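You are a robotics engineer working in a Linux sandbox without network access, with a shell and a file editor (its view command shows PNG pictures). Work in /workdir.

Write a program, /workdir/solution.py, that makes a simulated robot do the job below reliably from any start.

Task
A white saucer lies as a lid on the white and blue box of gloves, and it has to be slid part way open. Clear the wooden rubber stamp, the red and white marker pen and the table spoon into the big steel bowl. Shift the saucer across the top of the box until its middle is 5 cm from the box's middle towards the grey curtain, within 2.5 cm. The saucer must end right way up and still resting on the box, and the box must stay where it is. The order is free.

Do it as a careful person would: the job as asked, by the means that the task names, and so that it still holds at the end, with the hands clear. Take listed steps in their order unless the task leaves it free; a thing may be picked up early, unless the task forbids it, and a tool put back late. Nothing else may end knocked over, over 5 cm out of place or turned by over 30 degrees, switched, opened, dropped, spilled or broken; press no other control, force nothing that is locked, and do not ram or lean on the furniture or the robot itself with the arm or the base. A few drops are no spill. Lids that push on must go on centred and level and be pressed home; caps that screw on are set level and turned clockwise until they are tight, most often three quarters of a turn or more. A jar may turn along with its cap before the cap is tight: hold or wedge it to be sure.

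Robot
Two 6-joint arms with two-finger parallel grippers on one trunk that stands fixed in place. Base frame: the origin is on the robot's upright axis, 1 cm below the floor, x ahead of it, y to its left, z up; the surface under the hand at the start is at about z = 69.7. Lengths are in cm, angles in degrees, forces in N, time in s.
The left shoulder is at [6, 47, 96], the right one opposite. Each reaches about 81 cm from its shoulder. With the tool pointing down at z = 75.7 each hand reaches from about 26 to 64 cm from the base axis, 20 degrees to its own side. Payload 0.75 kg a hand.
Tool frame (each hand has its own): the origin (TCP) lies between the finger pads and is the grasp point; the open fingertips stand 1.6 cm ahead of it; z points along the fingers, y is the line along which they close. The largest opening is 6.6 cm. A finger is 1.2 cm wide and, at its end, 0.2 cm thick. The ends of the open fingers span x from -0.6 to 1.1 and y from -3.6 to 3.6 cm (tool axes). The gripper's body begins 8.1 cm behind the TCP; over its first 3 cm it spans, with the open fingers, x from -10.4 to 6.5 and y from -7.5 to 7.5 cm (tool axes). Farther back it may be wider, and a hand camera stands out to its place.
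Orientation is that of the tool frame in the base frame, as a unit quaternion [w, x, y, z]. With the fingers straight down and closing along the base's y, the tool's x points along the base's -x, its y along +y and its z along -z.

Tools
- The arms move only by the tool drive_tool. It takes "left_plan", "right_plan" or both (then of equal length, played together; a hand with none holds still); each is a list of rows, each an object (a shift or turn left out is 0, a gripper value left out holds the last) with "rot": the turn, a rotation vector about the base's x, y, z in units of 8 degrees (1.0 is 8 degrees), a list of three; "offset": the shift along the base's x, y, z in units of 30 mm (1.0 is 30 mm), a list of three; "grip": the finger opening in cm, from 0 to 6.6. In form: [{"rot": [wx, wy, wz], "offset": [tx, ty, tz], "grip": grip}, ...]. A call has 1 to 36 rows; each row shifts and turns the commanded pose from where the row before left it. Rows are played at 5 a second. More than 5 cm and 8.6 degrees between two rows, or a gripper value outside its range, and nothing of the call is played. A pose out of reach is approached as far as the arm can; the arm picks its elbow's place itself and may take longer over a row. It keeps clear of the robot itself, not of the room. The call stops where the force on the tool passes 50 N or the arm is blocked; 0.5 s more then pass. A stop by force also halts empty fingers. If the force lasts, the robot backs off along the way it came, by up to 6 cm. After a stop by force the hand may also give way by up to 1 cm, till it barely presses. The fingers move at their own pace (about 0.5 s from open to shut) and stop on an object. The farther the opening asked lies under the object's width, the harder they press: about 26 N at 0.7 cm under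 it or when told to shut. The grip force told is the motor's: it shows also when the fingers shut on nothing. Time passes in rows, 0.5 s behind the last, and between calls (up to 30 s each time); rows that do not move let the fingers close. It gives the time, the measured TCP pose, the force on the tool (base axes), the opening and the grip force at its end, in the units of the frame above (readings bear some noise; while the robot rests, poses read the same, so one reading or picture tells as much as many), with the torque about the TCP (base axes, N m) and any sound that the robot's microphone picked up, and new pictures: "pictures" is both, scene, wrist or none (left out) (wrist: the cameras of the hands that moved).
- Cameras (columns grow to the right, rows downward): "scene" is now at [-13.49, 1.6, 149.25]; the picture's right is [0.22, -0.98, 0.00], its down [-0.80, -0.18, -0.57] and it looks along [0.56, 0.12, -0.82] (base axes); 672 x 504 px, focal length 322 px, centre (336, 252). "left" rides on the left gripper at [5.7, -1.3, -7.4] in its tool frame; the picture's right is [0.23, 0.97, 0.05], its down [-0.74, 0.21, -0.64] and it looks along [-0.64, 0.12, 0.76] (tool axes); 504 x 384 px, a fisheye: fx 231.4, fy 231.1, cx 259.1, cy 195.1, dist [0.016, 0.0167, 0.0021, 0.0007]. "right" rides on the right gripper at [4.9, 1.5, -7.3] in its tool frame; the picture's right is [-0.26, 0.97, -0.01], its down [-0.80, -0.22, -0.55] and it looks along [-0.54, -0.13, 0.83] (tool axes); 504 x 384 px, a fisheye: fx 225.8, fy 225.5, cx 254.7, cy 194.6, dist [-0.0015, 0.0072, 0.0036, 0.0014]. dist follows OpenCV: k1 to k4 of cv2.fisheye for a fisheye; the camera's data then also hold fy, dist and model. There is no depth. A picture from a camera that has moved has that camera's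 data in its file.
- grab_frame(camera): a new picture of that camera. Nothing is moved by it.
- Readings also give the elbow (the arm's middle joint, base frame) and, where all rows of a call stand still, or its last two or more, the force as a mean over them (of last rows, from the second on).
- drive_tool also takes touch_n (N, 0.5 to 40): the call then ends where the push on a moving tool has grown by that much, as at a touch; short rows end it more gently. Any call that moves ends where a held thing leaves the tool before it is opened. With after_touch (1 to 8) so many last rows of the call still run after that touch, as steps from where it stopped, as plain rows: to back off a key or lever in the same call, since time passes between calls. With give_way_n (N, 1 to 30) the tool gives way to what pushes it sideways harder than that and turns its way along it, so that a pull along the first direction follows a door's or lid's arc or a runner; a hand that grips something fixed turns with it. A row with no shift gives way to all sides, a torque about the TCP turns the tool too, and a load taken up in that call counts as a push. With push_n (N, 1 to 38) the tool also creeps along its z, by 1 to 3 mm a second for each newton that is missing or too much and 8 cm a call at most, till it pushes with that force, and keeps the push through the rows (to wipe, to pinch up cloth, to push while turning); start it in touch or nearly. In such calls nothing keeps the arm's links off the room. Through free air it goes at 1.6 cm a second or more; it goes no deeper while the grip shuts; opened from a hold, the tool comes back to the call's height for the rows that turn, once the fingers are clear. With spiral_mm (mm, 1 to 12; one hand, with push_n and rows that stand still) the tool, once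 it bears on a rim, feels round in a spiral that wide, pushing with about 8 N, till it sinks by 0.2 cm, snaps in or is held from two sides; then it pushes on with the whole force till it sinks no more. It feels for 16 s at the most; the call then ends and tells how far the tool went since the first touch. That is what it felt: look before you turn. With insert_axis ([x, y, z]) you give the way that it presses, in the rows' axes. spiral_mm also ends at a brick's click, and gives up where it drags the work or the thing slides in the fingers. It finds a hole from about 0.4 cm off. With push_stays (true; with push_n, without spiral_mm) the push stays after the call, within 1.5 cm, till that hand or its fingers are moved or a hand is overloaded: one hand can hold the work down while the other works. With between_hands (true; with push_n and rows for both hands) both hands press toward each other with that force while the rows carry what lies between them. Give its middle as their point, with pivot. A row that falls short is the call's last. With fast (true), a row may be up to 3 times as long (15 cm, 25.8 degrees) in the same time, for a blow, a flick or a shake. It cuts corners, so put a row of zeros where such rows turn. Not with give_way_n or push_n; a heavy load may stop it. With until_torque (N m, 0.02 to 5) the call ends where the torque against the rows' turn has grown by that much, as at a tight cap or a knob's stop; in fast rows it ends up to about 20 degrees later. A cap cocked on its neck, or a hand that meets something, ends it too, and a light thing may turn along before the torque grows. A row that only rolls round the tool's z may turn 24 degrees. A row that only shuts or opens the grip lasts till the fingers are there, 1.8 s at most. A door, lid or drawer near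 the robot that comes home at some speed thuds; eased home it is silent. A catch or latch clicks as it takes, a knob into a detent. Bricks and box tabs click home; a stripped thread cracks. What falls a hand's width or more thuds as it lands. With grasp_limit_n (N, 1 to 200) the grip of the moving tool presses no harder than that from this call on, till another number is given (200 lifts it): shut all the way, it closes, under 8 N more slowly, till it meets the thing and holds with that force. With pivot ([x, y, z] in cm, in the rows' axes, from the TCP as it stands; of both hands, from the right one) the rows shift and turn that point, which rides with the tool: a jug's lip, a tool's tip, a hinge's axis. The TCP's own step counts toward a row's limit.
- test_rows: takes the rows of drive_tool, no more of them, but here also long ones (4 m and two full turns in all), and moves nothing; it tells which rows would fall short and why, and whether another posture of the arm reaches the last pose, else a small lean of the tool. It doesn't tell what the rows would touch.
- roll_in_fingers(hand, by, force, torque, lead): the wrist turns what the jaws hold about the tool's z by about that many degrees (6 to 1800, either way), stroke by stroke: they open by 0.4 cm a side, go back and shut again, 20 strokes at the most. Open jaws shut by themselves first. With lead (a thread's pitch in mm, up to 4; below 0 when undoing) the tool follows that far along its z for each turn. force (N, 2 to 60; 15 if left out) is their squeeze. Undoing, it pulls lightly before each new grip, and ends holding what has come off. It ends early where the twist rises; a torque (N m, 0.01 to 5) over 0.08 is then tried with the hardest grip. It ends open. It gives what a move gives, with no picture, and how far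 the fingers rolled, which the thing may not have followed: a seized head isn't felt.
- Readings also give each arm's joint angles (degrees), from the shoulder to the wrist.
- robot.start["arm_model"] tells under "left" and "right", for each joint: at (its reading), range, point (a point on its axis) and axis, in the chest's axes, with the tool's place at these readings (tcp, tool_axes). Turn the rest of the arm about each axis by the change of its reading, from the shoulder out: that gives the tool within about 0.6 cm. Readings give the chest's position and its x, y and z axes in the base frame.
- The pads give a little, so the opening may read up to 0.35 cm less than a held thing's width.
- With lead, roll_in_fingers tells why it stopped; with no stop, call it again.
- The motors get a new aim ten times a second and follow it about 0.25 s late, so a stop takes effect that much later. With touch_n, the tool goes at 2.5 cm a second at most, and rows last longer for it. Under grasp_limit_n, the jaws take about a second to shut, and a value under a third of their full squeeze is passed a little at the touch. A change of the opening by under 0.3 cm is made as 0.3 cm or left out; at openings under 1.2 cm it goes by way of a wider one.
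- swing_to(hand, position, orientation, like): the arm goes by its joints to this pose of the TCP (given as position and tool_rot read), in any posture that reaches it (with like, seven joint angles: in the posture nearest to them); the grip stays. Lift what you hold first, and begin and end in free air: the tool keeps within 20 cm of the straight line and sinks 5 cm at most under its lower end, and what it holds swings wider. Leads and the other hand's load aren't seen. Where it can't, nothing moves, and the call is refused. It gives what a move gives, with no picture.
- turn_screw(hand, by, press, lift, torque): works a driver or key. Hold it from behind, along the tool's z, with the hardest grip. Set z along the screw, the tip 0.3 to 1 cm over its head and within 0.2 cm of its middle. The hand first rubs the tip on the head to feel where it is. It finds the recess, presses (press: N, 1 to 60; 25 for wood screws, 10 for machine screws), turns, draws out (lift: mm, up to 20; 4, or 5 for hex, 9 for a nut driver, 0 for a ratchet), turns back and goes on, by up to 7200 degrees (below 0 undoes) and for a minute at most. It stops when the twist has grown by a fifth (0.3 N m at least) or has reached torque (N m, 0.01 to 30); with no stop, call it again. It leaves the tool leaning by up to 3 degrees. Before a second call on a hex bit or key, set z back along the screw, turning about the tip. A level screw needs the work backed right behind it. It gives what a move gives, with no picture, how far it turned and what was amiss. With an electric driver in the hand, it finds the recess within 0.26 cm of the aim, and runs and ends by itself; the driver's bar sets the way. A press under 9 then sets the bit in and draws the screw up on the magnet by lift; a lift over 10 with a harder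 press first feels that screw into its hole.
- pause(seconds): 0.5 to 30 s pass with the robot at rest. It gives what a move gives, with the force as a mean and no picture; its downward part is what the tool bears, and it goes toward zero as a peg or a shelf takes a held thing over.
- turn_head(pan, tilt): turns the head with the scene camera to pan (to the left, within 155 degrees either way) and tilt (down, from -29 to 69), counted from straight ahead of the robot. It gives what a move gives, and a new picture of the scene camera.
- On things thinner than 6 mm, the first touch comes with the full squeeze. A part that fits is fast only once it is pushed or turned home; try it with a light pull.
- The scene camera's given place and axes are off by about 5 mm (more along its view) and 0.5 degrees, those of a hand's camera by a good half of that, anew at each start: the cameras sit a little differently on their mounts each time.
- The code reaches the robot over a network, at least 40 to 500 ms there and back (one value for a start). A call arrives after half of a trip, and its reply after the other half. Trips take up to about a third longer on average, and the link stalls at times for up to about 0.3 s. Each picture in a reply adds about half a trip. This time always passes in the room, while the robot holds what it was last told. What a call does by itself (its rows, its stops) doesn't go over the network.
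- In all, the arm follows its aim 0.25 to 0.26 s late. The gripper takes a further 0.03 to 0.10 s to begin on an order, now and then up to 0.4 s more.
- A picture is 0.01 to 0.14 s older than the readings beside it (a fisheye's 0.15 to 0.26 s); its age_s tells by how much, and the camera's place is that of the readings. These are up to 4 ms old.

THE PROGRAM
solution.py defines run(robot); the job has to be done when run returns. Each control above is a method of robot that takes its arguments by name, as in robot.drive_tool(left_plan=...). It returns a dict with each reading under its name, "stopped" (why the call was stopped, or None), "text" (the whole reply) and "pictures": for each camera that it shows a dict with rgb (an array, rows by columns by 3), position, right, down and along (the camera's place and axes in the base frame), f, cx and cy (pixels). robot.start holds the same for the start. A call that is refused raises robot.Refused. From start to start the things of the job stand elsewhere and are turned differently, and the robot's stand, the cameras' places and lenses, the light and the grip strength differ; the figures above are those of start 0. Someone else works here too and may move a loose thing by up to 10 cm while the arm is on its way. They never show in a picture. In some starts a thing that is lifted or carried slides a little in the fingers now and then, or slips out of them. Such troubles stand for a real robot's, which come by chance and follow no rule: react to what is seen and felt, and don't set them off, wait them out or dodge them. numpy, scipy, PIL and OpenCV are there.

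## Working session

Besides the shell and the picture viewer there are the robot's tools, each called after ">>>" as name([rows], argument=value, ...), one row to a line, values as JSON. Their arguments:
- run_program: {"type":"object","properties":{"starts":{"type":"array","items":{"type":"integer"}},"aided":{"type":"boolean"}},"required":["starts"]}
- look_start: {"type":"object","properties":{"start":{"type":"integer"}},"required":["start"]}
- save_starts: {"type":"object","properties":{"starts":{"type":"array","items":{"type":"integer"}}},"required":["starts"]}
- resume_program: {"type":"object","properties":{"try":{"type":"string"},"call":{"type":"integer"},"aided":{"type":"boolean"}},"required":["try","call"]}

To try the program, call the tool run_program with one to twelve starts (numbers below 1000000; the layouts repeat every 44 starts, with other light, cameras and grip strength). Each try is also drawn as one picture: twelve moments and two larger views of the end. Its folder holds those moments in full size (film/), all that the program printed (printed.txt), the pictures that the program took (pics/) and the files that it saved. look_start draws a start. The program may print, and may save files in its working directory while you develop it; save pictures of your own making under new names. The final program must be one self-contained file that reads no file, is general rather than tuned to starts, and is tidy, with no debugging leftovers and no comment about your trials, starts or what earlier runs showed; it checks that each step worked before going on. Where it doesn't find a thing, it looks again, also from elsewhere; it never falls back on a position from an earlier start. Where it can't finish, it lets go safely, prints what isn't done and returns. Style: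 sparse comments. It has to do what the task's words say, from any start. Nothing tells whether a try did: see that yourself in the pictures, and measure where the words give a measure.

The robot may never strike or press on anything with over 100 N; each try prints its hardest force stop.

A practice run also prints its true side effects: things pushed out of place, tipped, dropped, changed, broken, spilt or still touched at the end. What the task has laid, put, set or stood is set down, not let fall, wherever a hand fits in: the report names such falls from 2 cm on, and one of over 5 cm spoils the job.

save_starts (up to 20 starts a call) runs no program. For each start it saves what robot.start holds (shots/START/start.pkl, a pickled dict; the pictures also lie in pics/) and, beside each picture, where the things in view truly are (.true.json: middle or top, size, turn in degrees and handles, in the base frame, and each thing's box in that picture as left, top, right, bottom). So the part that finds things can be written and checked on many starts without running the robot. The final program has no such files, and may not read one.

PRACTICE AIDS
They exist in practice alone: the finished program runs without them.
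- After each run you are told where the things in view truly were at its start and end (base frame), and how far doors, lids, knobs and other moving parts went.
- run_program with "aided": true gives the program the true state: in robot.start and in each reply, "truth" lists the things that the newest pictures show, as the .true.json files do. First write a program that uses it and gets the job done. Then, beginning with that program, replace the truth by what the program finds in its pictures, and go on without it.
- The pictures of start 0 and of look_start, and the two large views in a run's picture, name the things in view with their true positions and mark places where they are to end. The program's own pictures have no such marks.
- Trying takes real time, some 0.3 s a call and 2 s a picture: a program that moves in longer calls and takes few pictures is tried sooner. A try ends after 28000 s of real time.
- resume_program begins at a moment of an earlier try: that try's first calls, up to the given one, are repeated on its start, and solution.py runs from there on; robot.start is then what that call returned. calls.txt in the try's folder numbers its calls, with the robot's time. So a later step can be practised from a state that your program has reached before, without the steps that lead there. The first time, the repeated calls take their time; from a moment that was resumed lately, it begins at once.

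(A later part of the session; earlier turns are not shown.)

View /workdir/dev/v550.png

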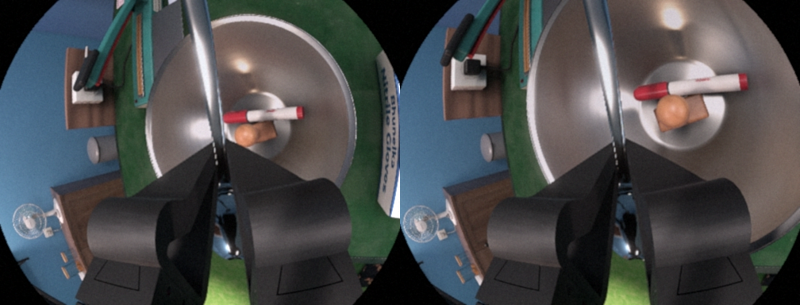

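>>> run_program(starts=[556,557,558,559,560,561,562,563,564,565,566,567])

```text
start 556: the program ran to its end; ended at 410 s after 212 calls; force stops 0; side effects: none; picture: runs/054_start556/film.png
truly, at the start (base frame, cm): rubber stamp middle [38.1, -7.2, 79.6], turned -4.0 degrees; mixing bowl top [45.1, 17.2, 69.5], turned -3.0 degrees; marker pen middle [46.1, -7.2, 76.2], turned 86.0 degrees; spoon middle [30.1, -6.0, 76.1], turned -94.0 degrees; saucer middle [38.1, -6.6, 76.2], turned -4.0 degrees; box of nitrile gloves middle [38.1, -6.6, 72.2], turned -4.0 degrees; mixed cracker bag middle [47.7, -26.1, 86.9], turned -114.0 degrees; mixed cracker bag middle [51.7, -26.4, 87.4], turned -175.0 degrees; mixed cracker bag middle [45.5, -32.3, 84.8], turned -81.0 degrees; mixed cracker bag middle [51.1, -31.9, 87.0], turned -97.0 degrees; mixed cracker bag middle [50.9, -34.9, 87.8], turned 150.0 degrees; mixed cracker bag middle [46.9, -26.6, 81.5], turned -127.0 degrees; mixed cracker bag middle [54.5, -22.3, 84.9], turned -171.0 degrees; mixed cracker bag middle [48.5, -29.0, 82.3], turned -82.0 degrees; mixed cracker bag middle [58.2, -29.7, 89.7], turned 0.0 degrees; mixed cracker bag middle [57.5, -26.4, 85.3], turned 14.0 degrees
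truly, at the end (base frame, cm): rubber stamp middle [48.4, 15.6, 73.1], turned 52.0 degrees; mixing bowl top [45.8, 17.0, 69.5], turned -3.0 degrees; marker pen middle [45.6, 16.2, 71.3], turned -115.0 degrees; spoon middle [47.1, 17.9, 73.8], turned -93.0 degrees; saucer middle [43.1, -6.7, 76.2], turned -2.0 degrees; box of nitrile gloves middle [38.1, -6.6, 72.2], turned -4.0 degrees; mixed cracker bag middle [50.9, -34.9, 87.8], turned 150.0 degrees; mixed cracker bag middle [45.5, -32.3, 84.8], turned -81.0 degrees; mixed cracker bag middle [51.1, -31.9, 87.0], turned -97.0 degrees; mixed cracker bag middle [47.7, -26.1, 86.9], turned -114.0 degrees; mixed cracker bag middle [49.4, -38.3, 83.6], turned -44.0 degrees; mixed cracker bag middle [55.5, -39.8, 86.1], turned 58.0 degrees; mixed cracker bag middle [51.9, -31.4, 85.1], turned 148.0 degrees; mixed cracker bag middle [51.7, -26.4, 87.4], turned -175.0 degrees; mixed cracker bag middle [55.7, -34.2, 86.7], turned -1.0 degrees; mixed cracker bag middle [48.5, -29.0, 82.3], turned -82.0 degrees
truly, parts that move: sealer arm turns from -22 (shut) to 0 (open) degrees: -22 at the start, -22 to -22 on the way, -22 at the end; sealer timer dial turns from -120 (shut) to 120 (open) degrees: -85.7 at the start, -85.7 to -85.7 on the way, -85.7 at the end
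Done.

start 557: the program ran to its end; ended at 596 s after 280 calls; force stops 0; side effects: none; picture: runs/054_start557/film.png
truly, at the start (base frame, cm): rubber stamp middle [46.5, -18.0, 88.1], turned 0.0 degrees; mixing bowl top [52.4, 6.0, 76.6], turned -10.0 degrees; marker pen middle [55.6, -17.4, 84.2], turned 90.0 degrees; spoon middle [37.4, -17.4, 84.1], turned -90.0 degrees; saucer middle [46.5, -17.4, 84.2], turned 0.0 degrees; box of nitrile gloves middle [46.5, -17.4, 79.7], turned 0.0 degrees; mixed cracker bag middle [57.4, -42.2, 96.3], turned -109.0 degrees; mixed cracker bag middle [61.9, -42.2, 96.9], turned -172.0 degrees; mixed cracker bag middle [55.4, -49.3, 93.9], turned -76.0 degrees; mixed cracker bag middle [56.6, -42.9, 90.2], turned -123.0 degrees; mixed cracker bag middle [61.9, -48.4, 96.5], turned -95.0 degrees; mixed cracker bag middle [58.5, -45.4, 91.2], turned -79.0 degrees; mixed cracker bag middle [64.7, -37.5, 93.9], turned -166.0 degrees; mixed cracker bag middle [61.9, -51.9, 97.3], turned 152.0 degrees; mixed cracker bag middle [62.4, -38.3, 87.6], turned -141.0 degrees; mixed cracker bag middle [68.4, -41.7, 94.5], turned 18.0 degrees
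truly, at the end (base frame, cm): rubber stamp middle [55.3, 5.1, 80.8], turned -92.0 degrees; mixing bowl top [51.9, 5.6, 76.6], turned -9.0 degrees; marker pen middle [52.1, 4.7, 78.6], turned 107.0 degrees; spoon middle [53.2, 8.5, 81.5], turned -135.0 degrees; saucer middle [50.9, -17.4, 84.2], turned -1.0 degrees; box of nitrile gloves middle [45.9, -17.3, 79.7], turned 0.0 degrees; mixed cracker bag middle [57.4, -42.2, 96.3], turned -109.0 degrees; mixed cracker bag middle [55.4, -49.3, 93.9], turned -76.0 degrees; mixed cracker bag middle [56.6, -42.9, 90.2], turned -123.0 degrees; mixed cracker bag middle [58.5, -45.4, 91.2], turned -79.0 degrees; mixed cracker bag middle [61.9, -48.4, 96.5], turned -95.0 degrees; mixed cracker bag middle [61.9, -42.2, 96.9], turned -172.0 degrees; mixed cracker bag middle [61.9, -51.9, 97.3], turned 152.0 degrees; mixed cracker bag middle [56.7, -50.7, 87.0], turned -83.0 degrees; mixed cracker bag middle [60.3, -55.8, 92.5], turned -40.0 degrees; mixed cracker bag middle [64.7, -37.5, 93.9], turned -166.0 degrees
truly, parts that move: sealer timer dial turns from -120 (shut) to 120 (open) degrees: -85.7 at the start, -85.7 to -85.7 on the way, -85.7 at the end; sealer arm turns from -22 (shut) to 0 (open) degrees: -22 at the start, -22 to -22 on the way, -22 at the end
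Done.

start 558: the program ran to its end; ended at 417 s after 197 calls; force stops 0; side effects: none; picture: runs/054_start558/film.png
truly, at the start (base frame, cm): rubber stamp middle [39.2, -1.0, 80.4], turned 7.0 degrees; mixing bowl top [39.2, 23.4, 70.1], turned -10.0 degrees; marker pen middle [47.2, 0.8, 76.9], turned 97.0 degrees; spoon middle [31.0, -1.2, 76.8], turned -83.0 degrees; saucer middle [39.1, -0.2, 76.9], turned 7.0 degrees; box of nitrile gloves middle [39.1, -0.2, 72.9], turned 7.0 degrees; mixed cracker bag middle [48.7, -18.3, 87.8], turned -103.0 degrees; mixed cracker bag middle [52.8, -17.9, 88.3], turned -164.0 degrees; mixed cracker bag middle [54.7, -13.3, 85.7], turned -160.0 degrees; mixed cracker bag middle [48.0, -19.0, 82.3], turned -116.0 degrees; mixed cracker bag middle [47.7, -24.9, 85.6], turned -70.0 degrees; mixed cracker bag middle [53.2, -23.4, 87.8], turned -87.0 degrees; mixed cracker bag middle [50.0, -21.1, 83.1], turned -71.0 degrees; mixed cracker bag middle [53.6, -26.5, 88.7], turned 160.0 degrees; mixed cracker bag middle [52.7, -14.3, 80.0], turned -135.0 degrees; mixed cracker bag middle [58.5, -16.7, 86.1], turned 24.0 degrees
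truly, at the end (base frame, cm): rubber stamp middle [40.4, 24.0, 73.8], turned 42.0 degrees; mixing bowl top [38.9, 23.8, 70.1], turned -9.0 degrees; marker pen middle [36.1, 23.6, 72.3], turned 126.0 degrees; spoon middle [38.8, 21.1, 74.4], turned 93.0 degrees; saucer middle [44.0, 0.3, 76.9], turned 10.0 degrees; box of nitrile gloves middle [39.2, -0.4, 72.9], turned 7.0 degrees; mixed cracker bag middle [47.7, -24.9, 85.6], turned -70.0 degrees; mixed cracker bag middle [53.6, -26.5, 88.7], turned 160.0 degrees; mixed cracker bag middle [53.2, -23.4, 87.8], turned -87.0 degrees; mixed cracker bag middle [52.7, -30.1, 84.4], turned -33.0 degrees; sealer arm middle [54.2, 45.8, 82.5], turned to -22.0 degrees (shut -22.0, open 0.0); mixed cracker bag middle [48.7, -18.3, 87.8], turned -103.0 degrees; mixed cracker bag middle [59.0, -30.4, 87.0], turned 67.0 degrees; mixed cracker bag middle [50.0, -21.1, 83.1], turned -71.0 degrees; steel mixing bowl middle [38.9, 23.8, 75.7], turned -9.0 degrees; mixed cracker bag middle [58.1, -24.8, 87.6], turned 10.0 degrees
truly, parts that move: sealer arm turns from -22 (shut) to 0 (open) degrees: -22 at the start, -22 to -22 on the way, -22 at the end; sealer timer dial turns from -120 (shut) to 120 (open) degrees: -85.7 at the start, -85.7 to -85.7 on the way, -85.7 at the end
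Done.

start 559: the program ran to its end; ended at 472 s after 245 calls; force stops 0; side effects: none; picture: runs/054_start559/film.png
truly, at the start (base frame, cm): rubber stamp middle [36.9, -7.6, 86.6], turned 3.0 degrees; mixing bowl top [38.4, 19.4, 75.3], turned 0.0 degrees; marker pen middle [45.8, -6.1, 82.8], turned 93.0 degrees; spoon middle [28.0, -7.2, 82.7], turned -87.0 degrees; saucer middle [36.9, -6.7, 82.8], turned 3.0 degrees; box of nitrile gloves middle [36.9, -6.7, 78.4], turned 3.0 degrees; mixed cracker bag middle [46.0, -28.0, 94.7], turned -106.0 degrees; mixed cracker bag middle [50.5, -27.9, 95.2], turned -168.0 degrees; mixed cracker bag middle [45.3, -28.8, 88.7], turned -119.0 degrees; mixed cracker bag middle [53.0, -23.0, 92.4], turned -163.0 degrees; mixed cracker bag middle [44.5, -35.2, 92.3], turned -73.0 degrees; mixed cracker bag middle [47.3, -31.2, 89.6], turned -75.0 degrees; mixed cracker bag middle [50.8, -33.8, 94.9], turned -92.0 degrees; mixed cracker bag middle [50.8, -23.9, 86.1], turned -138.0 degrees; mixed cracker bag middle [50.9, -37.3, 95.7], turned 157.0 degrees; steel mixing bowl middle [38.4, 19.4, 81.5], turned 0.0 degrees
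truly, at the end (base frame, cm): rubber stamp middle [40.7, 20.5, 79.4], turned 55.0 degrees; mixing bowl top [38.3, 19.9, 75.3], turned -3.0 degrees; marker pen middle [36.6, 19.8, 77.6], turned -104.0 degrees; spoon middle [37.8, 19.2, 79.9], turned 57.0 degrees; saucer middle [41.5, -6.8, 82.8], turned 3.0 degrees; box of nitrile gloves middle [36.9, -6.7, 78.4], turned 3.0 degrees; mixed cracker bag middle [44.5, -35.2, 92.3], turned -73.0 degrees; mixed cracker bag middle [50.9, -37.3, 95.7], turned 157.0 degrees; mixed cracker bag middle [46.0, -28.0, 94.7], turned -106.0 degrees; mixed cracker bag middle [50.8, -33.8, 94.9], turned -92.0 degrees; mixed cracker bag middle [49.7, -41.2, 91.0], turned -37.0 degrees; mixed cracker bag middle [47.3, -31.2, 89.6], turned -75.0 degrees; mixed cracker bag middle [50.5, -27.9, 95.2], turned -168.0 degrees; mixed cracker bag middle [45.3, -28.8, 88.7], turned -119.0 degrees; mixed cracker bag middle [45.8, -36.5, 85.5], turned -80.0 degrees; mixed cracker bag middle [56.6, -42.0, 93.8], turned 62.0 degrees
truly, parts that move: sealer arm turns from -22 (shut) to 0 (open) degrees: -22 at the start, -22 to -22 on the way, -22 at the end; sealer timer dial turns from -120 (shut) to 120 (open) degrees: -85.7 at the start, -85.7 to -85.7 on the way, -85.7 at the end
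spoon: it is not in the fingers
Done.

start 560: the program ran to its end; ended at 522 s after 267 calls; force stops 0; side effects: none; picture: runs/054_start560/film.png
truly, at the start (base frame, cm): rubber stamp middle [39.0, -13.0, 86.1], turned -3.0 degrees; mixing bowl top [43.1, 14.9, 74.9], turned -14.0 degrees; marker pen middle [47.9, -12.6, 82.3], turned 87.0 degrees; spoon middle [29.8, -11.7, 82.2], turned 84.0 degrees; saucer middle [39.1, -12.1, 82.3], turned -3.0 degrees; box of nitrile gloves middle [39.1, -12.1, 77.9], turned -3.0 degrees; mixed cracker bag middle [46.1, -31.8, 94.0], turned -113.0 degrees; steel mixing bowl middle [43.1, 14.9, 81.0], turned -14.0 degrees; mixed cracker bag middle [50.5, -32.2, 94.6], turned -175.0 degrees; mixed cracker bag middle [43.8, -38.7, 91.7], turned -80.0 degrees; mixed cracker bag middle [45.3, -32.5, 88.1], turned -126.0 degrees; mixed cracker bag middle [49.9, -38.2, 94.1], turned -96.0 degrees; mixed cracker bag middle [53.5, -27.7, 91.7], turned -170.0 degrees; mixed cracker bag middle [47.0, -35.1, 89.0], turned -82.0 degrees; mixed cracker bag middle [49.8, -41.6, 95.0], turned 151.0 degrees; mixed cracker bag middle [57.7, -35.4, 97.1], turned 2.0 degrees
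truly, at the end (base frame, cm): rubber stamp middle [44.4, 14.8, 79.0], turned -107.0 degrees; mixing bowl top [43.1, 14.9, 74.9], turned -14.0 degrees; marker pen middle [40.5, 15.1, 77.3], turned -124.0 degrees; spoon middle [42.0, 13.8, 79.5], turned 114.0 degrees; saucer middle [44.0, -12.2, 82.3], turned -2.0 degrees; box of nitrile gloves middle [39.1, -12.1, 77.9], turned -3.0 degrees; mixed cracker bag middle [43.8, -38.7, 91.7], turned -80.0 degrees; mixed cracker bag middle [49.8, -41.6, 95.0], turned 151.0 degrees; mixed cracker bag middle [46.1, -31.8, 94.0], turned -113.0 degrees; mixed cracker bag middle [49.9, -38.2, 94.1], turned -96.0 degrees; mixed cracker bag middle [48.1, -45.3, 90.4], turned -43.0 degrees; mixed cracker bag middle [50.5, -32.2, 94.6], turned -175.0 degrees; mixed cracker bag middle [47.0, -35.1, 89.0], turned -82.0 degrees; mixed cracker bag middle [50.8, -37.7, 92.0], turned 149.0 degrees; mixed cracker bag middle [45.3, -32.5, 88.1], turned -126.0 degrees; mixed cracker bag middle [44.9, -40.1, 84.9], turned -87.0 degrees
truly, parts that move: sealer timer dial turns from -120 (shut) to 120 (open) degrees: -85.7 at the start, -85.7 to -85.7 on the way, -85.7 at the end; sealer arm turns from -22 (shut) to 0 (open) degrees: -22 at the start, -22 to -22 on the way, -22 at the end
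Done.

start 561: the program ran to its end; ended at 642 s after 313 calls; force stops 0; side effects: none; picture: runs/054_start561/film.png
truly, at the start (base frame, cm): rubber stamp middle [48.1, -6.5, 79.6], turned 3.0 degrees; mixing bowl top [44.8, 20.7, 69.3], turned 20.0 degrees; marker pen middle [56.2, -5.3, 76.1], turned 93.0 degrees; spoon middle [40.0, -7.6, 76.0], turned -93.0 degrees; saucer middle [48.1, -5.8, 76.1], turned 3.0 degrees; box of nitrile gloves middle [48.1, -5.8, 72.1], turned 3.0 degrees; mixed cracker bag middle [51.7, -22.6, 87.0], turned -106.0 degrees; mixed cracker bag middle [55.8, -22.4, 87.6], turned -167.0 degrees; mixed cracker bag middle [50.3, -29.1, 84.8], turned -73.0 degrees; mixed cracker bag middle [51.0, -23.3, 81.5], turned -119.0 degrees; mixed cracker bag middle [55.9, -28.0, 87.1], turned -89.0 degrees; mixed cracker bag middle [52.9, -25.5, 82.3], turned -75.0 degrees; mixed cracker bag middle [56.1, -31.1, 87.9], turned 157.0 degrees; mixed cracker bag middle [58.1, -18.0, 84.9], turned -164.0 degrees; mixed cracker bag middle [56.0, -18.9, 79.2], turned -138.0 degrees; mixed cracker bag middle [61.7, -21.6, 85.3], turned 20.0 degrees
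truly, at the end (base frame, cm): rubber stamp middle [46.3, 20.6, 73.1], turned -154.0 degrees; mixing bowl top [44.8, 20.7, 69.3], turned 20.0 degrees; marker pen middle [42.2, 20.9, 71.4], turned -124.0 degrees; spoon middle [45.2, 17.9, 74.1], turned 21.0 degrees; saucer middle [52.9, -6.1, 76.1], turned 3.0 degrees; box of nitrile gloves middle [48.2, -5.7, 72.1], turned 4.0 degrees; mixed cracker bag middle [50.3, -29.1, 84.8], turned -73.0 degrees; mixed cracker bag middle [56.1, -31.1, 87.9], turned 157.0 degrees; mixed cracker bag middle [55.9, -28.0, 87.1], turned -89.0 degrees; mixed cracker bag middle [51.7, -22.6, 87.0], turned -106.0 degrees; mixed cracker bag middle [55.0, -34.7, 83.7], turned -37.0 degrees; mixed cracker bag middle [52.9, -25.5, 82.3], turned -75.0 degrees; mixed cracker bag middle [55.8, -22.4, 87.6], turned -167.0 degrees; mixed cracker bag middle [61.3, -35.4, 86.2], turned 64.0 degrees; mixed cracker bag middle [51.0, -23.3, 81.5], turned -119.0 degrees; mixed cracker bag middle [60.8, -29.7, 86.8], turned 7.0 degrees
truly, parts that move: sealer arm turns from -22 (shut) to 0 (open) degrees: -22 at the start, -22 to -22 on the way, -22 at the end; sealer timer dial turns from -120 (shut) to 120 (open) degrees: -85.7 at the start, -85.7 to -85.7 on the way, -85.7 at the end
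Done.

start 562: the program ran to its end; ended at 386 s after 206 calls; force stops 0; side effects: none; picture: runs/054_start562/film.png
truly, at the start (base frame, cm): rubber stamp middle [31.1, -0.4, 85.8], turned -4.0 degrees; mixing bowl top [34.6, 24.7, 74.8], turned -174.0 degrees; marker pen middle [39.9, -0.1, 82.1], turned 86.0 degrees; spoon middle [22.4, 0.4, 82.0], turned -92.0 degrees; saucer middle [31.1, 0.5, 82.1], turned -4.0 degrees; box of nitrile gloves middle [31.1, 0.5, 77.7], turned -4.0 degrees; mixed cracker bag middle [48.2, -25.6, 93.7], turned -114.0 degrees; mixed cracker bag middle [52.5, -26.0, 94.2], turned -176.0 degrees; mixed cracker bag middle [47.4, -26.3, 87.8], turned -127.0 degrees; steel mixing bowl middle [34.6, 24.7, 80.8], turned -174.0 degrees; mixed cracker bag middle [55.5, -21.6, 91.5], turned -170.0 degrees; mixed cracker bag middle [45.8, -32.4, 91.4], turned -80.0 degrees; mixed cracker bag middle [49.0, -28.8, 88.7], turned -83.0 degrees; mixed cracker bag middle [51.8, -31.9, 93.7], turned -96.0 degrees; mixed cracker bag middle [53.3, -22.3, 85.3], turned -146.0 degrees; mixed cracker bag middle [51.7, -35.2, 94.6], turned 150.0 degrees
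truly, at the end (base frame, cm): rubber stamp middle [36.4, 24.2, 78.8], turned 19.0 degrees; mixing bowl top [34.6, 24.5, 74.8], turned -172.0 degrees; marker pen middle [31.9, 25.2, 77.1], turned 110.0 degrees; spoon middle [33.4, 24.3, 79.4], turned -44.0 degrees; saucer middle [36.2, -0.4, 82.1], turned -3.0 degrees; box of nitrile gloves middle [31.1, 0.5, 77.7], turned -4.0 degrees; mixed cracker bag middle [45.8, -32.4, 91.4], turned -80.0 degrees; mixed cracker bag middle [51.7, -35.2, 94.6], turned 150.0 degrees; mixed cracker bag middle [51.8, -31.9, 93.7], turned -96.0 degrees; mixed cracker bag middle [50.1, -38.9, 90.1], turned -44.0 degrees; mixed cracker bag middle [48.2, -25.6, 93.7], turned -114.0 degrees; mixed cracker bag middle [49.0, -28.8, 88.7], turned -83.0 degrees; mixed cracker bag middle [56.6, -40.5, 92.8], turned 56.0 degrees; mixed cracker bag middle [46.9, -33.8, 84.7], turned -87.0 degrees; mixed cracker bag middle [52.5, -26.0, 94.2], turned -176.0 degrees; mixed cracker bag middle [47.4, -26.3, 87.8], turned -127.0 degrees
truly, parts that move: sealer arm turns from -22 (shut) to 0 (open) degrees: -22 at the start, -22 to -22 on the way, -22 at the end; sealer timer dial turns from -120 (shut) to 120 (open) degrees: -85.7 at the start, -85.7 to -85.7 on the way, -85.7 at the end
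Done.

start 563: the program ran to its end; ended at 388 s after 195 calls; force stops 0; side effects: none; picture: runs/054_start563/film.png
truly, at the start (base frame, cm): rubber stamp middle [41.1, -3.7, 88.3], turned 2.0 degrees; mixing bowl top [53.9, 23.7, 77.0], turned 18.0 degrees; marker pen middle [50.0, -2.5, 84.4], turned 92.0 degrees; spoon middle [32.1, -3.1, 84.3], turned -88.0 degrees; saucer middle [41.1, -2.8, 84.4], turned 2.0 degrees; box of nitrile gloves middle [41.1, -2.8, 80.0], turned 2.0 degrees; mixed cracker bag middle [60.5, -23.2, 96.4], turned -108.0 degrees; mixed cracker bag middle [59.8, -23.9, 90.4], turned -121.0 degrees; steel mixing bowl middle [53.9, 23.7, 83.1], turned 18.0 degrees; mixed cracker bag middle [58.9, -30.3, 94.0], turned -74.0 degrees; mixed cracker bag middle [65.1, -23.1, 97.0], turned -169.0 degrees; mixed cracker bag middle [61.8, -26.4, 91.3], turned -76.0 degrees; mixed cracker bag middle [67.7, -18.3, 94.1], turned -165.0 degrees; mixed cracker bag middle [65.2, -29.2, 96.5], turned -93.0 degrees
truly, at the end (base frame, cm): rubber stamp middle [56.3, 24.6, 81.1], turned 41.0 degrees; mixing bowl top [54.0, 23.3, 77.0], turned 18.0 degrees; marker pen middle [51.8, 23.8, 79.3], turned -125.0 degrees; spoon middle [52.0, 25.7, 81.8], turned -68.0 degrees; saucer middle [46.1, -2.9, 84.4], turned 2.0 degrees; box of nitrile gloves middle [41.2, -2.9, 80.0], turned 2.0 degrees; mixed cracker bag middle [58.9, -30.3, 94.0], turned -74.0 degrees; mixed cracker bag middle [60.5, -23.2, 96.4], turned -108.0 degrees; mixed cracker bag middle [65.3, -32.7, 97.3], turned 155.0 degrees; mixed cracker bag middle [65.2, -29.2, 96.5], turned -93.0 degrees; mixed cracker bag middle [64.0, -36.6, 92.7], turned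 -38.0 degrees; mixed cracker bag middle [61.8, -26.4, 91.3], turned -76.0 degrees; mixed cracker bag middle [60.2, -31.7, 87.1], turned -81.0 degrees; mixed cracker bag middle [59.8, -23.9, 90.4], turned -121.0 degrees; steel mixing bowl middle [54.0, 23.3, 83.1], turned 18.0 degrees
truly, parts that move: sealer arm turns from -22 (shut) to 0 (open) degrees: -22 at the start, -22 to -22 on the way, -22 at the end; sealer timer dial turns from -120 (shut) to 120 (open) degrees: -85.7 at the start, -85.7 to -85.7 on the way, -85.7 at the end
Done.

start 564: the program ran to its end; ended at 546 s after 254 calls; force stops 0; side effects: none; picture: runs/054_start564/film.png
truly, at the start (base frame, cm): rubber stamp middle [35.3, -11.5, 77.8], turned 0.0 degrees; mixing bowl top [32.1, 14.9, 67.8], turned -77.0 degrees; marker pen middle [43.1, -10.7, 74.4], turned 90.0 degrees; spoon middle [27.4, -10.8, 74.3], turned -84.0 degrees; saucer middle [35.2, -10.8, 74.4], turned 0.0 degrees; box of nitrile gloves middle [35.2, -10.8, 70.5], turned 0.0 degrees; mixed cracker bag middle [43.7, -26.0, 84.9], turned -110.0 degrees; mixed cracker bag middle [47.8, -26.2, 85.4], turned -170.0 degrees; mixed cracker bag middle [47.6, -34.6, 85.8], turned 154.0 degrees; mixed cracker bag middle [47.6, -31.5, 85.0], turned -95.0 degrees; mixed cracker bag middle [42.1, -32.3, 82.8], turned -76.0 degrees; mixed cracker bag middle [54.3, -28.9, 87.6], turned 5.0 degrees; mixed cracker bag middle [44.8, -29.0, 80.4], turned -78.0 degrees; mixed cracker bag middle [52.2, -33.4, 84.7], turned 4.0 degrees; mixed cracker bag middle [50.2, -22.0, 82.9], turned -167.0 degrees; mixed cracker bag middle [43.1, -26.8, 79.6], turned -123.0 degrees
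truly, at the end (base frame, cm): rubber stamp middle [34.9, 14.3, 71.4], turned 67.0 degrees; mixing bowl top [32.1, 14.9, 67.8], turned -77.0 degrees; marker pen middle [32.0, 14.2, 69.7], turned -116.0 degrees; spoon middle [31.3, 16.1, 71.9], turned -57.0 degrees; saucer middle [40.1, -11.4, 74.4], turned -6.0 degrees; box of nitrile gloves middle [34.8, -10.8, 70.5], turned 0.0 degrees; mixed cracker bag middle [47.6, -34.6, 85.8], turned 154.0 degrees; mixed cracker bag middle [42.1, -32.3, 82.8], turned -76.0 degrees; mixed cracker bag middle [47.6, -31.5, 85.0], turned -95.0 degrees; mixed cracker bag middle [43.7, -26.0, 84.9], turned -110.0 degrees; mixed cracker bag middle [46.4, -38.0, 81.6], turned -40.0 degrees; mixed cracker bag middle [52.4, -39.0, 84.1], turned 61.0 degrees; mixed cracker bag middle [47.8, -26.2, 85.4], turned -170.0 degrees; mixed cracker bag middle [48.3, -31.0, 83.1], turned 152.0 degrees; mixed cracker bag middle [52.2, -33.4, 84.7], turned 4.0 degrees; mixed cracker bag middle [54.3, -28.9, 87.6], turned 5.0 degrees
truly, parts that move: sealer timer dial turns from -120 (shut) to 120 (open) degrees: -85.7 at the start, -85.7 to -85.7 on the way, -85.7 at the end; sealer arm turns from -22 (shut) to 0 (open) degrees: -22 at the start, -22 to -22 on the way, -22 at the end
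marker: it is not in the fingers
marker: it is not in the fingers
Done.

start 565: the program ran to its end; ended at 451 s after 205 calls; force stops 0; side effects: none; picture: runs/054_start565/film.png
truly, at the start (base frame, cm): rubber stamp middle [41.2, -9.1, 89.9], turned -5.0 degrees; mixing bowl top [56.5, 15.8, 78.3], turned -24.0 degrees; marker pen middle [50.4, -8.9, 86.0], turned 85.0 degrees; spoon middle [32.2, -7.3, 85.9], turned -95.0 degrees; saucer middle [41.3, -8.1, 86.0], turned -5.0 degrees; box of nitrile gloves middle [41.3, -8.1, 81.4], turned -5.0 degrees; mixed cracker bag middle [58.0, -31.4, 98.1], turned -115.0 degrees; mixed cracker bag middle [57.1, -32.0, 92.0], turned -128.0 degrees; mixed cracker bag middle [55.4, -38.3, 95.7], turned -81.0 degrees; mixed cracker bag middle [62.5, -31.8, 98.7], turned -177.0 degrees; mixed cracker bag middle [58.8, -34.7, 92.9], turned -83.0 degrees; mixed cracker bag middle [61.8, -38.0, 98.3], turned -99.0 degrees; mixed cracker bag middle [65.6, -27.2, 95.7], turned -171.0 degrees; steel mixing bowl middle [56.5, 15.8, 84.6], turned -24.0 degrees; mixed cracker bag middle [63.3, -27.9, 89.4], turned -146.0 degrees; mixed cracker bag middle [61.5, -41.5, 99.1], turned 148.0 degrees
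truly, at the end (base frame, cm): rubber stamp middle [59.2, 16.4, 82.5], turned 35.0 degrees; mixing bowl top [56.7, 16.2, 78.3], turned -23.0 degrees; marker pen middle [54.8, 15.3, 80.6], turned 84.0 degrees; spoon middle [55.7, 18.2, 83.1], turned -63.0 degrees; saucer middle [46.0, -8.2, 86.0], turned -2.0 degrees; box of nitrile gloves middle [41.2, -8.1, 81.4], turned -5.0 degrees; mixed cracker bag middle [55.4, -38.3, 95.7], turned -81.0 degrees; mixed cracker bag middle [58.0, -31.4, 98.1], turned -115.0 degrees; mixed cracker bag middle [61.5, -41.5, 99.1], turned 148.0 degrees; mixed cracker bag middle [61.8, -38.0, 98.3], turned -99.0 degrees; mixed cracker bag middle [58.8, -34.7, 92.9], turned -83.0 degrees; mixed cracker bag middle [57.1, -32.0, 92.0], turned -128.0 degrees; mixed cracker bag middle [59.7, -45.3, 94.3], turned -45.0 degrees; mixed cracker bag middle [56.5, -39.8, 88.7], turned -88.0 degrees; mixed cracker bag middle [62.5, -31.8, 98.7], turned -177.0 degrees; mixed cracker bag middle [66.6, -46.9, 97.2], turned 55.0 degrees
truly, parts that move: sealer timer dial turns from -120 (shut) to 120 (open) degrees: -85.7 at the start, -85.7 to -85.7 on the way, -85.7 at the end; sealer arm turns from -22 (shut) to 0 (open) degrees: -22 at the start, -22 to -22 on the way, -22 at the end
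Done.

start 566: the program ran to its end; ended at 554 s after 286 calls; force stops 0; side effects: none; picture: runs/054_start566/film.png
truly, at the start (base frame, cm): rubber stamp middle [41.6, -16.2, 75.5], turned -2.0 degrees; mixing bowl top [42.7, 9.5, 65.6], turned 3.0 degrees; marker pen middle [49.5, -15.8, 72.2], turned 88.0 degrees; spoon middle [33.8, -14.4, 72.0], turned -99.0 degrees; saucer middle [41.7, -15.5, 72.2], turned -2.0 degrees; box of nitrile gloves middle [41.7, -15.5, 68.3], turned -2.0 degrees; mixed cracker bag middle [45.1, -31.7, 82.6], turned -112.0 degrees; mixed cracker bag middle [49.0, -31.9, 83.1], turned -174.0 degrees; mixed cracker bag middle [48.4, -37.2, 82.6], turned -93.0 degrees; mixed cracker bag middle [51.6, -27.8, 80.6], turned -170.0 degrees; mixed cracker bag middle [43.1, -37.7, 80.5], turned -79.0 degrees; mixed cracker bag middle [48.4, -40.2, 83.5], turned 152.0 degrees; mixed cracker bag middle [55.2, -34.8, 85.4], turned 4.0 degrees; mixed cracker bag middle [44.3, -32.2, 77.3], turned -125.0 degrees; mixed cracker bag middle [45.9, -34.5, 78.1], turned -80.0 degrees; mixed cracker bag middle [54.6, -31.7, 81.0], turned 15.0 degrees
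truly, at the end (base frame, cm): rubber stamp middle [45.2, 10.2, 69.2], turned -142.0 degrees; mixing bowl top [43.0, 10.0, 65.6], turned 5.0 degrees; marker pen middle [41.8, 10.4, 67.6], turned -127.0 degrees; spoon middle [41.5, 11.4, 69.9], turned -50.0 degrees; saucer middle [46.2, -15.2, 72.2], turned 6.0 degrees; box of nitrile gloves middle [41.9, -15.4, 68.3], turned -3.0 degrees; mixed cracker bag middle [48.4, -40.2, 83.5], turned 152.0 degrees; mixed cracker bag middle [43.1, -37.7, 80.5], turned -79.0 degrees; mixed cracker bag middle [48.4, -37.2, 82.6], turned -93.0 degrees; mixed cracker bag middle [45.1, -31.7, 82.6], turned -112.0 degrees; mixed cracker bag middle [49.0, -31.9, 83.1], turned -174.0 degrees; mixed cracker bag middle [47.0, -43.5, 79.4], turned -43.0 degrees; mixed cracker bag middle [49.3, -36.7, 80.8], turned 150.0 degrees; mixed cracker bag middle [55.2, -34.8, 85.4], turned 4.0 degrees; mixed cracker bag middle [53.0, -39.3, 82.4], turned 1.0 degrees; mixed cracker bag middle [53.0, -44.8, 81.9], turned 58.0 degrees
truly, parts that move: sealer timer dial turns from -120 (shut) to 120 (open) degrees: -85.7 at the start, -85.7 to -85.7 on the way, -85.7 at the end; sealer arm turns from -22 (shut) to 0 (open) degrees: -22 at the start, -22 to -22 on the way, -22 at the end
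Done.

start 567: the program ran to its end; ended at 574 s after 276 calls; force stops 0; side effects: none; picture: runs/054_start567/film.png
truly, at the start (base frame, cm): rubber stamp middle [44.5, -11.3, 87.4], turned -6.0 degrees; mixing bowl top [40.7, 13.7, 76.0], turned -13.0 degrees; marker pen middle [53.6, -11.3, 83.5], turned 84.0 degrees; spoon middle [35.8, -9.4, 83.4], turned 84.0 degrees; saucer middle [44.6, -10.4, 83.5], turned -6.0 degrees; box of nitrile gloves middle [44.6, -10.4, 79.1], turned -6.0 degrees; mixed cracker bag middle [41.3, -34.3, 95.5], turned -115.0 degrees; mixed cracker bag middle [45.9, -34.9, 96.1], turned -177.0 degrees; steel mixing bowl middle [40.7, 13.7, 82.2], turned -13.0 degrees; mixed cracker bag middle [49.1, -30.5, 93.2], turned -173.0 degrees; mixed cracker bag middle [40.5, -35.0, 89.4], turned -129.0 degrees; mixed cracker bag middle [45.1, -40.9, 95.6], turned -102.0 degrees; mixed cracker bag middle [38.7, -41.2, 93.1], turned -82.0 degrees; mixed cracker bag middle [42.1, -37.7, 90.4], turned -84.0 degrees; mixed cracker bag middle [46.7, -31.1, 86.9], turned -148.0 degrees; mixed cracker bag middle [52.3, -35.1, 93.7], turned 11.0 degrees
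truly, at the end (base frame, cm): rubber stamp middle [43.0, 13.8, 80.2], turned 68.0 degrees; mixing bowl top [40.5, 13.6, 76.0], turned -12.0 degrees; marker pen middle [39.3, 14.2, 78.2], turned 91.0 degrees; spoon middle [40.3, 13.5, 80.6], turned 110.0 degrees; saucer middle [49.5, -10.9, 83.5], turned -6.0 degrees; box of nitrile gloves middle [44.6, -10.4, 79.1], turned -6.0 degrees; mixed cracker bag middle [38.7, -41.2, 93.1], turned -82.0 degrees; mixed cracker bag middle [44.6, -44.4, 96.5], turned 147.0 degrees; mixed cracker bag middle [41.3, -34.3, 95.5], turned -115.0 degrees; mixed cracker bag middle [45.1, -40.9, 95.6], turned -102.0 degrees; mixed cracker bag middle [45.9, -34.9, 96.1], turned -177.0 degrees; mixed cracker bag middle [45.8, -40.5, 93.4], turned 146.0 degrees; mixed cracker bag middle [42.1, -37.7, 90.4], turned -84.0 degrees; mixed cracker bag middle [42.8, -48.0, 91.7], turned -46.0 degrees; mixed cracker bag middle [40.5, -35.0, 89.4], turned -129.0 degrees; mixed cracker bag middle [49.9, -43.7, 95.3], turned -3.0 degrees
truly, parts that move: sealer timer dial turns from -120 (shut) to 120 (open) degrees: -85.7 at the start, -85.7 to -85.7 on the way, -85.7 at the end
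marker: it is no longer there
Done.
```

>>> run_program(starts=[568,569,570,571,590,591,592,593,594,595,596,597])

```text
start 568: the simulator could not run this start; take another

start 569: the simulator could not run this start; take another

start 570: the simulator could not run this start; take another

start 571: the simulator could not run this start; take another

start 590: the simulator could not run this start; take another

start 591: the simulator could not run this start; take another

start 592: the simulator could not run this start; take another

start 593: the simulator could not run this start; take another

start 594: the simulator could not run this start; take another

start 595: the simulator could not run this start; take another

start 596: the simulator could not run this start; take another

start 597: the simulator could not run this start; take another
```

```bash
cd /workdir; df -h /workdir /tmp | cut -c1-80; du -sh runs; ls -d runs/055* 2>/dev/null | wc -l; cmp solution.py dev/solution_054.py && echo unchanged
```

```text
Filesystem      Size  Used Avail Use% Mounted on
/dev/vda        252G   14G   68G  17% /
/dev/vda        252G   14G   68G  17% /
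13G	runs
10
unchanged
```

>>> run_program(starts=[636,637])

```text
start 636: the program ran to its end; ended at 390 s after 198 calls; force stops 0; side effects: none; picture: runs/056_start636/film.png
truly, at the start (base frame, cm): rubber stamp middle [38.5, -5.5, 76.5], turned 5.0 degrees; mixing bowl top [45.8, 22.3, 66.6], turned 14.0 degrees; marker pen middle [46.3, -4.1, 73.2], turned 95.0 degrees; spoon middle [30.7, -4.0, 73.0], turned 85.0 degrees; saucer middle [38.4, -4.8, 73.2], turned 5.0 degrees; box of nitrile gloves middle [38.4, -4.8, 69.3], turned 5.0 degrees; mixed cracker bag middle [52.7, -18.4, 83.7], turned -104.0 degrees; mixed cracker bag middle [56.7, -18.2, 84.2], turned -166.0 degrees; mixed cracker bag middle [51.6, -24.8, 81.6], turned -72.0 degrees; mixed cracker bag middle [52.1, -19.1, 78.4], turned -118.0 degrees; mixed cracker bag middle [56.9, -23.5, 83.8], turned -88.0 degrees; mixed cracker bag middle [53.9, -21.2, 79.2], turned -73.0 degrees; mixed cracker bag middle [57.3, -26.5, 84.5], turned 159.0 degrees; mixed cracker bag middle [58.8, -13.8, 81.7], turned -162.0 degrees; mixed cracker bag middle [63.4, -20.4, 86.6], turned 11.0 degrees; mixed cracker bag middle [56.8, -14.7, 76.1], turned -137.0 degrees
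truly, at the end (base frame, cm): rubber stamp middle [46.6, 20.6, 70.2], turned 159.0 degrees; marker pen middle [43.1, 21.5, 68.7], turned -100.0 degrees; spoon middle [42.9, 21.7, 70.8], turned 20.0 degrees; saucer middle [43.2, -4.3, 73.2], turned 4.0 degrees; box of nitrile gloves middle [38.5, -4.8, 69.3], turned 5.0 degrees; mixed cracker bag middle [51.6, -24.8, 81.6], turned -72.0 degrees; mixed cracker bag middle [57.3, -26.5, 84.5], turned 159.0 degrees
truly, parts that move: sealer arm turns from -22 (shut) to 0 (open) degrees: -22 at the start, -22 to -22 on the way, -22 at the end; sealer timer dial turns from -120 (shut) to 120 (open) degrees: -85.7 at the start, -85.7 to -85.7 on the way, -85.7 at the end
Done.

start 637: the program ran to its end; ended at 619 s after 285 calls; force stops 0; side effects: none; picture: runs/056_start637/film.png
truly, at the start (base frame, cm): rubber stamp middle [40.8, -11.5, 77.0], turned -45.0 degrees; mixing bowl top [64.5, 9.5, 67.1], turned -163.0 degrees; marker pen middle [46.8, -16.6, 73.6], turned 45.0 degrees; spoon middle [35.4, -5.3, 73.5], turned -137.0 degrees; saucer middle [41.3, -11.0, 73.6], turned -45.0 degrees; box of nitrile gloves middle [41.3, -11.0, 69.8], turned -45.0 degrees; mixed cracker bag middle [42.0, -34.7, 84.1], turned -155.0 degrees; mixed cracker bag middle [36.5, -37.8, 82.0], turned -122.0 degrees; mixed cracker bag middle [44.8, -37.5, 84.6], turned 144.0 degrees; mixed cracker bag middle [40.7, -41.1, 84.0], turned -137.0 degrees; mixed cracker bag middle [38.7, -43.3, 85.0], turned 109.0 degrees; mixed cracker bag middle [41.1, -34.6, 78.8], turned -168.0 degrees; mixed cracker bag middle [40.7, -37.3, 79.6], turned -124.0 degrees; mixed cracker bag middle [47.4, -44.1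, 86.8], turned -41.0 degrees; mixed cracker bag middle [49.4, -36.4, 82.1], turned 147.0 degrees; mixed cracker bag middle [35.4, -44.7, 80.8], turned -85.0 degrees
truly, at the end (base frame, cm): rubber stamp middle [65.0, 10.6, 68.5], turned -30.0 degrees; mixing bowl top [62.4, 9.8, 67.1], turned -168.0 degrees; marker pen middle [61.6, 11.7, 69.0], turned 56.0 degrees; spoon middle [62.6, 11.7, 71.3], turned -111.0 degrees; saucer middle [44.7, -14.4, 73.6], turned -46.0 degrees; box of nitrile gloves middle [41.3, -11.0, 69.8], turned -45.0 degrees; mixed cracker bag middle [38.7, -43.3, 85.0], turned 109.0 degrees; mixed cracker bag middle [40.7, -41.1, 84.0], turned -137.0 degrees; mixed cracker bag middle [38.9, -49.7, 83.3], turned 14.0 degrees; mixed cracker bag middle [47.4, -44.1, 86.8], turned -41.0 degrees; mixed cracker bag middle [42.6, -45.7, 83.9], turned -42.0 degrees; mixed cracker bag middle [36.5, -37.8, 82.0], turned -122.0 degrees; mixed cracker bag middle [35.4, -44.7, 80.8], turned -85.0 degrees; mixed cracker bag middle [42.0, -34.7, 84.1], turned -155.0 degrees; mixed cracker bag middle [41.6, -41.3, 82.2], turned 107.0 degrees; mixed cracker bag middle [45.2, -47.9, 85.0], turned 105.0 degrees
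truly, parts that move: sealer timer dial turns from -120 (shut) to 120 (open) degrees: -85.7 at the start, -85.7 to -85.7 on the way, -85.7 at the end
stamp: it is not in the fingers
marker: no hand has room to take it
saucer: loose things on the box are in its way
marker: it is not in the fingers
Done.
```

```bash
cd /workdir && for d in runs/055*; do echo "$d: $(ls $d | tr '\n' ' ') pics $(ls $d/pics 2>/dev/null | grep -c png) $(cat $d/printed.txt 2>/dev/null | tail -1 | cut -c1-80)"; done; grep -nE "open\(|pickle|truth|note\(" solution.py | head -3
```

```text
runs/055_start569: pics printed.txt solution.py  pics 4 
runs/055_start570: pics printed.txt solution.py  pics 7 
runs/055_start571: pics printed.txt solution.py  pics 3 
runs/055_start590: pics printed.txt solution.py  pics 9 
runs/055_start591: pics printed.txt solution.py  pics 7 
runs/055_start592: pics printed.txt solution.py  pics 7 
runs/055_start594: pics printed.txt solution.py  pics 9 
runs/055_start595: pics printed.txt solution.py  pics 7 
runs/055_start596: pics printed.txt solution.py  pics 9 
runs/055_start597: pics printed.txt solution.py  pics 11 
```

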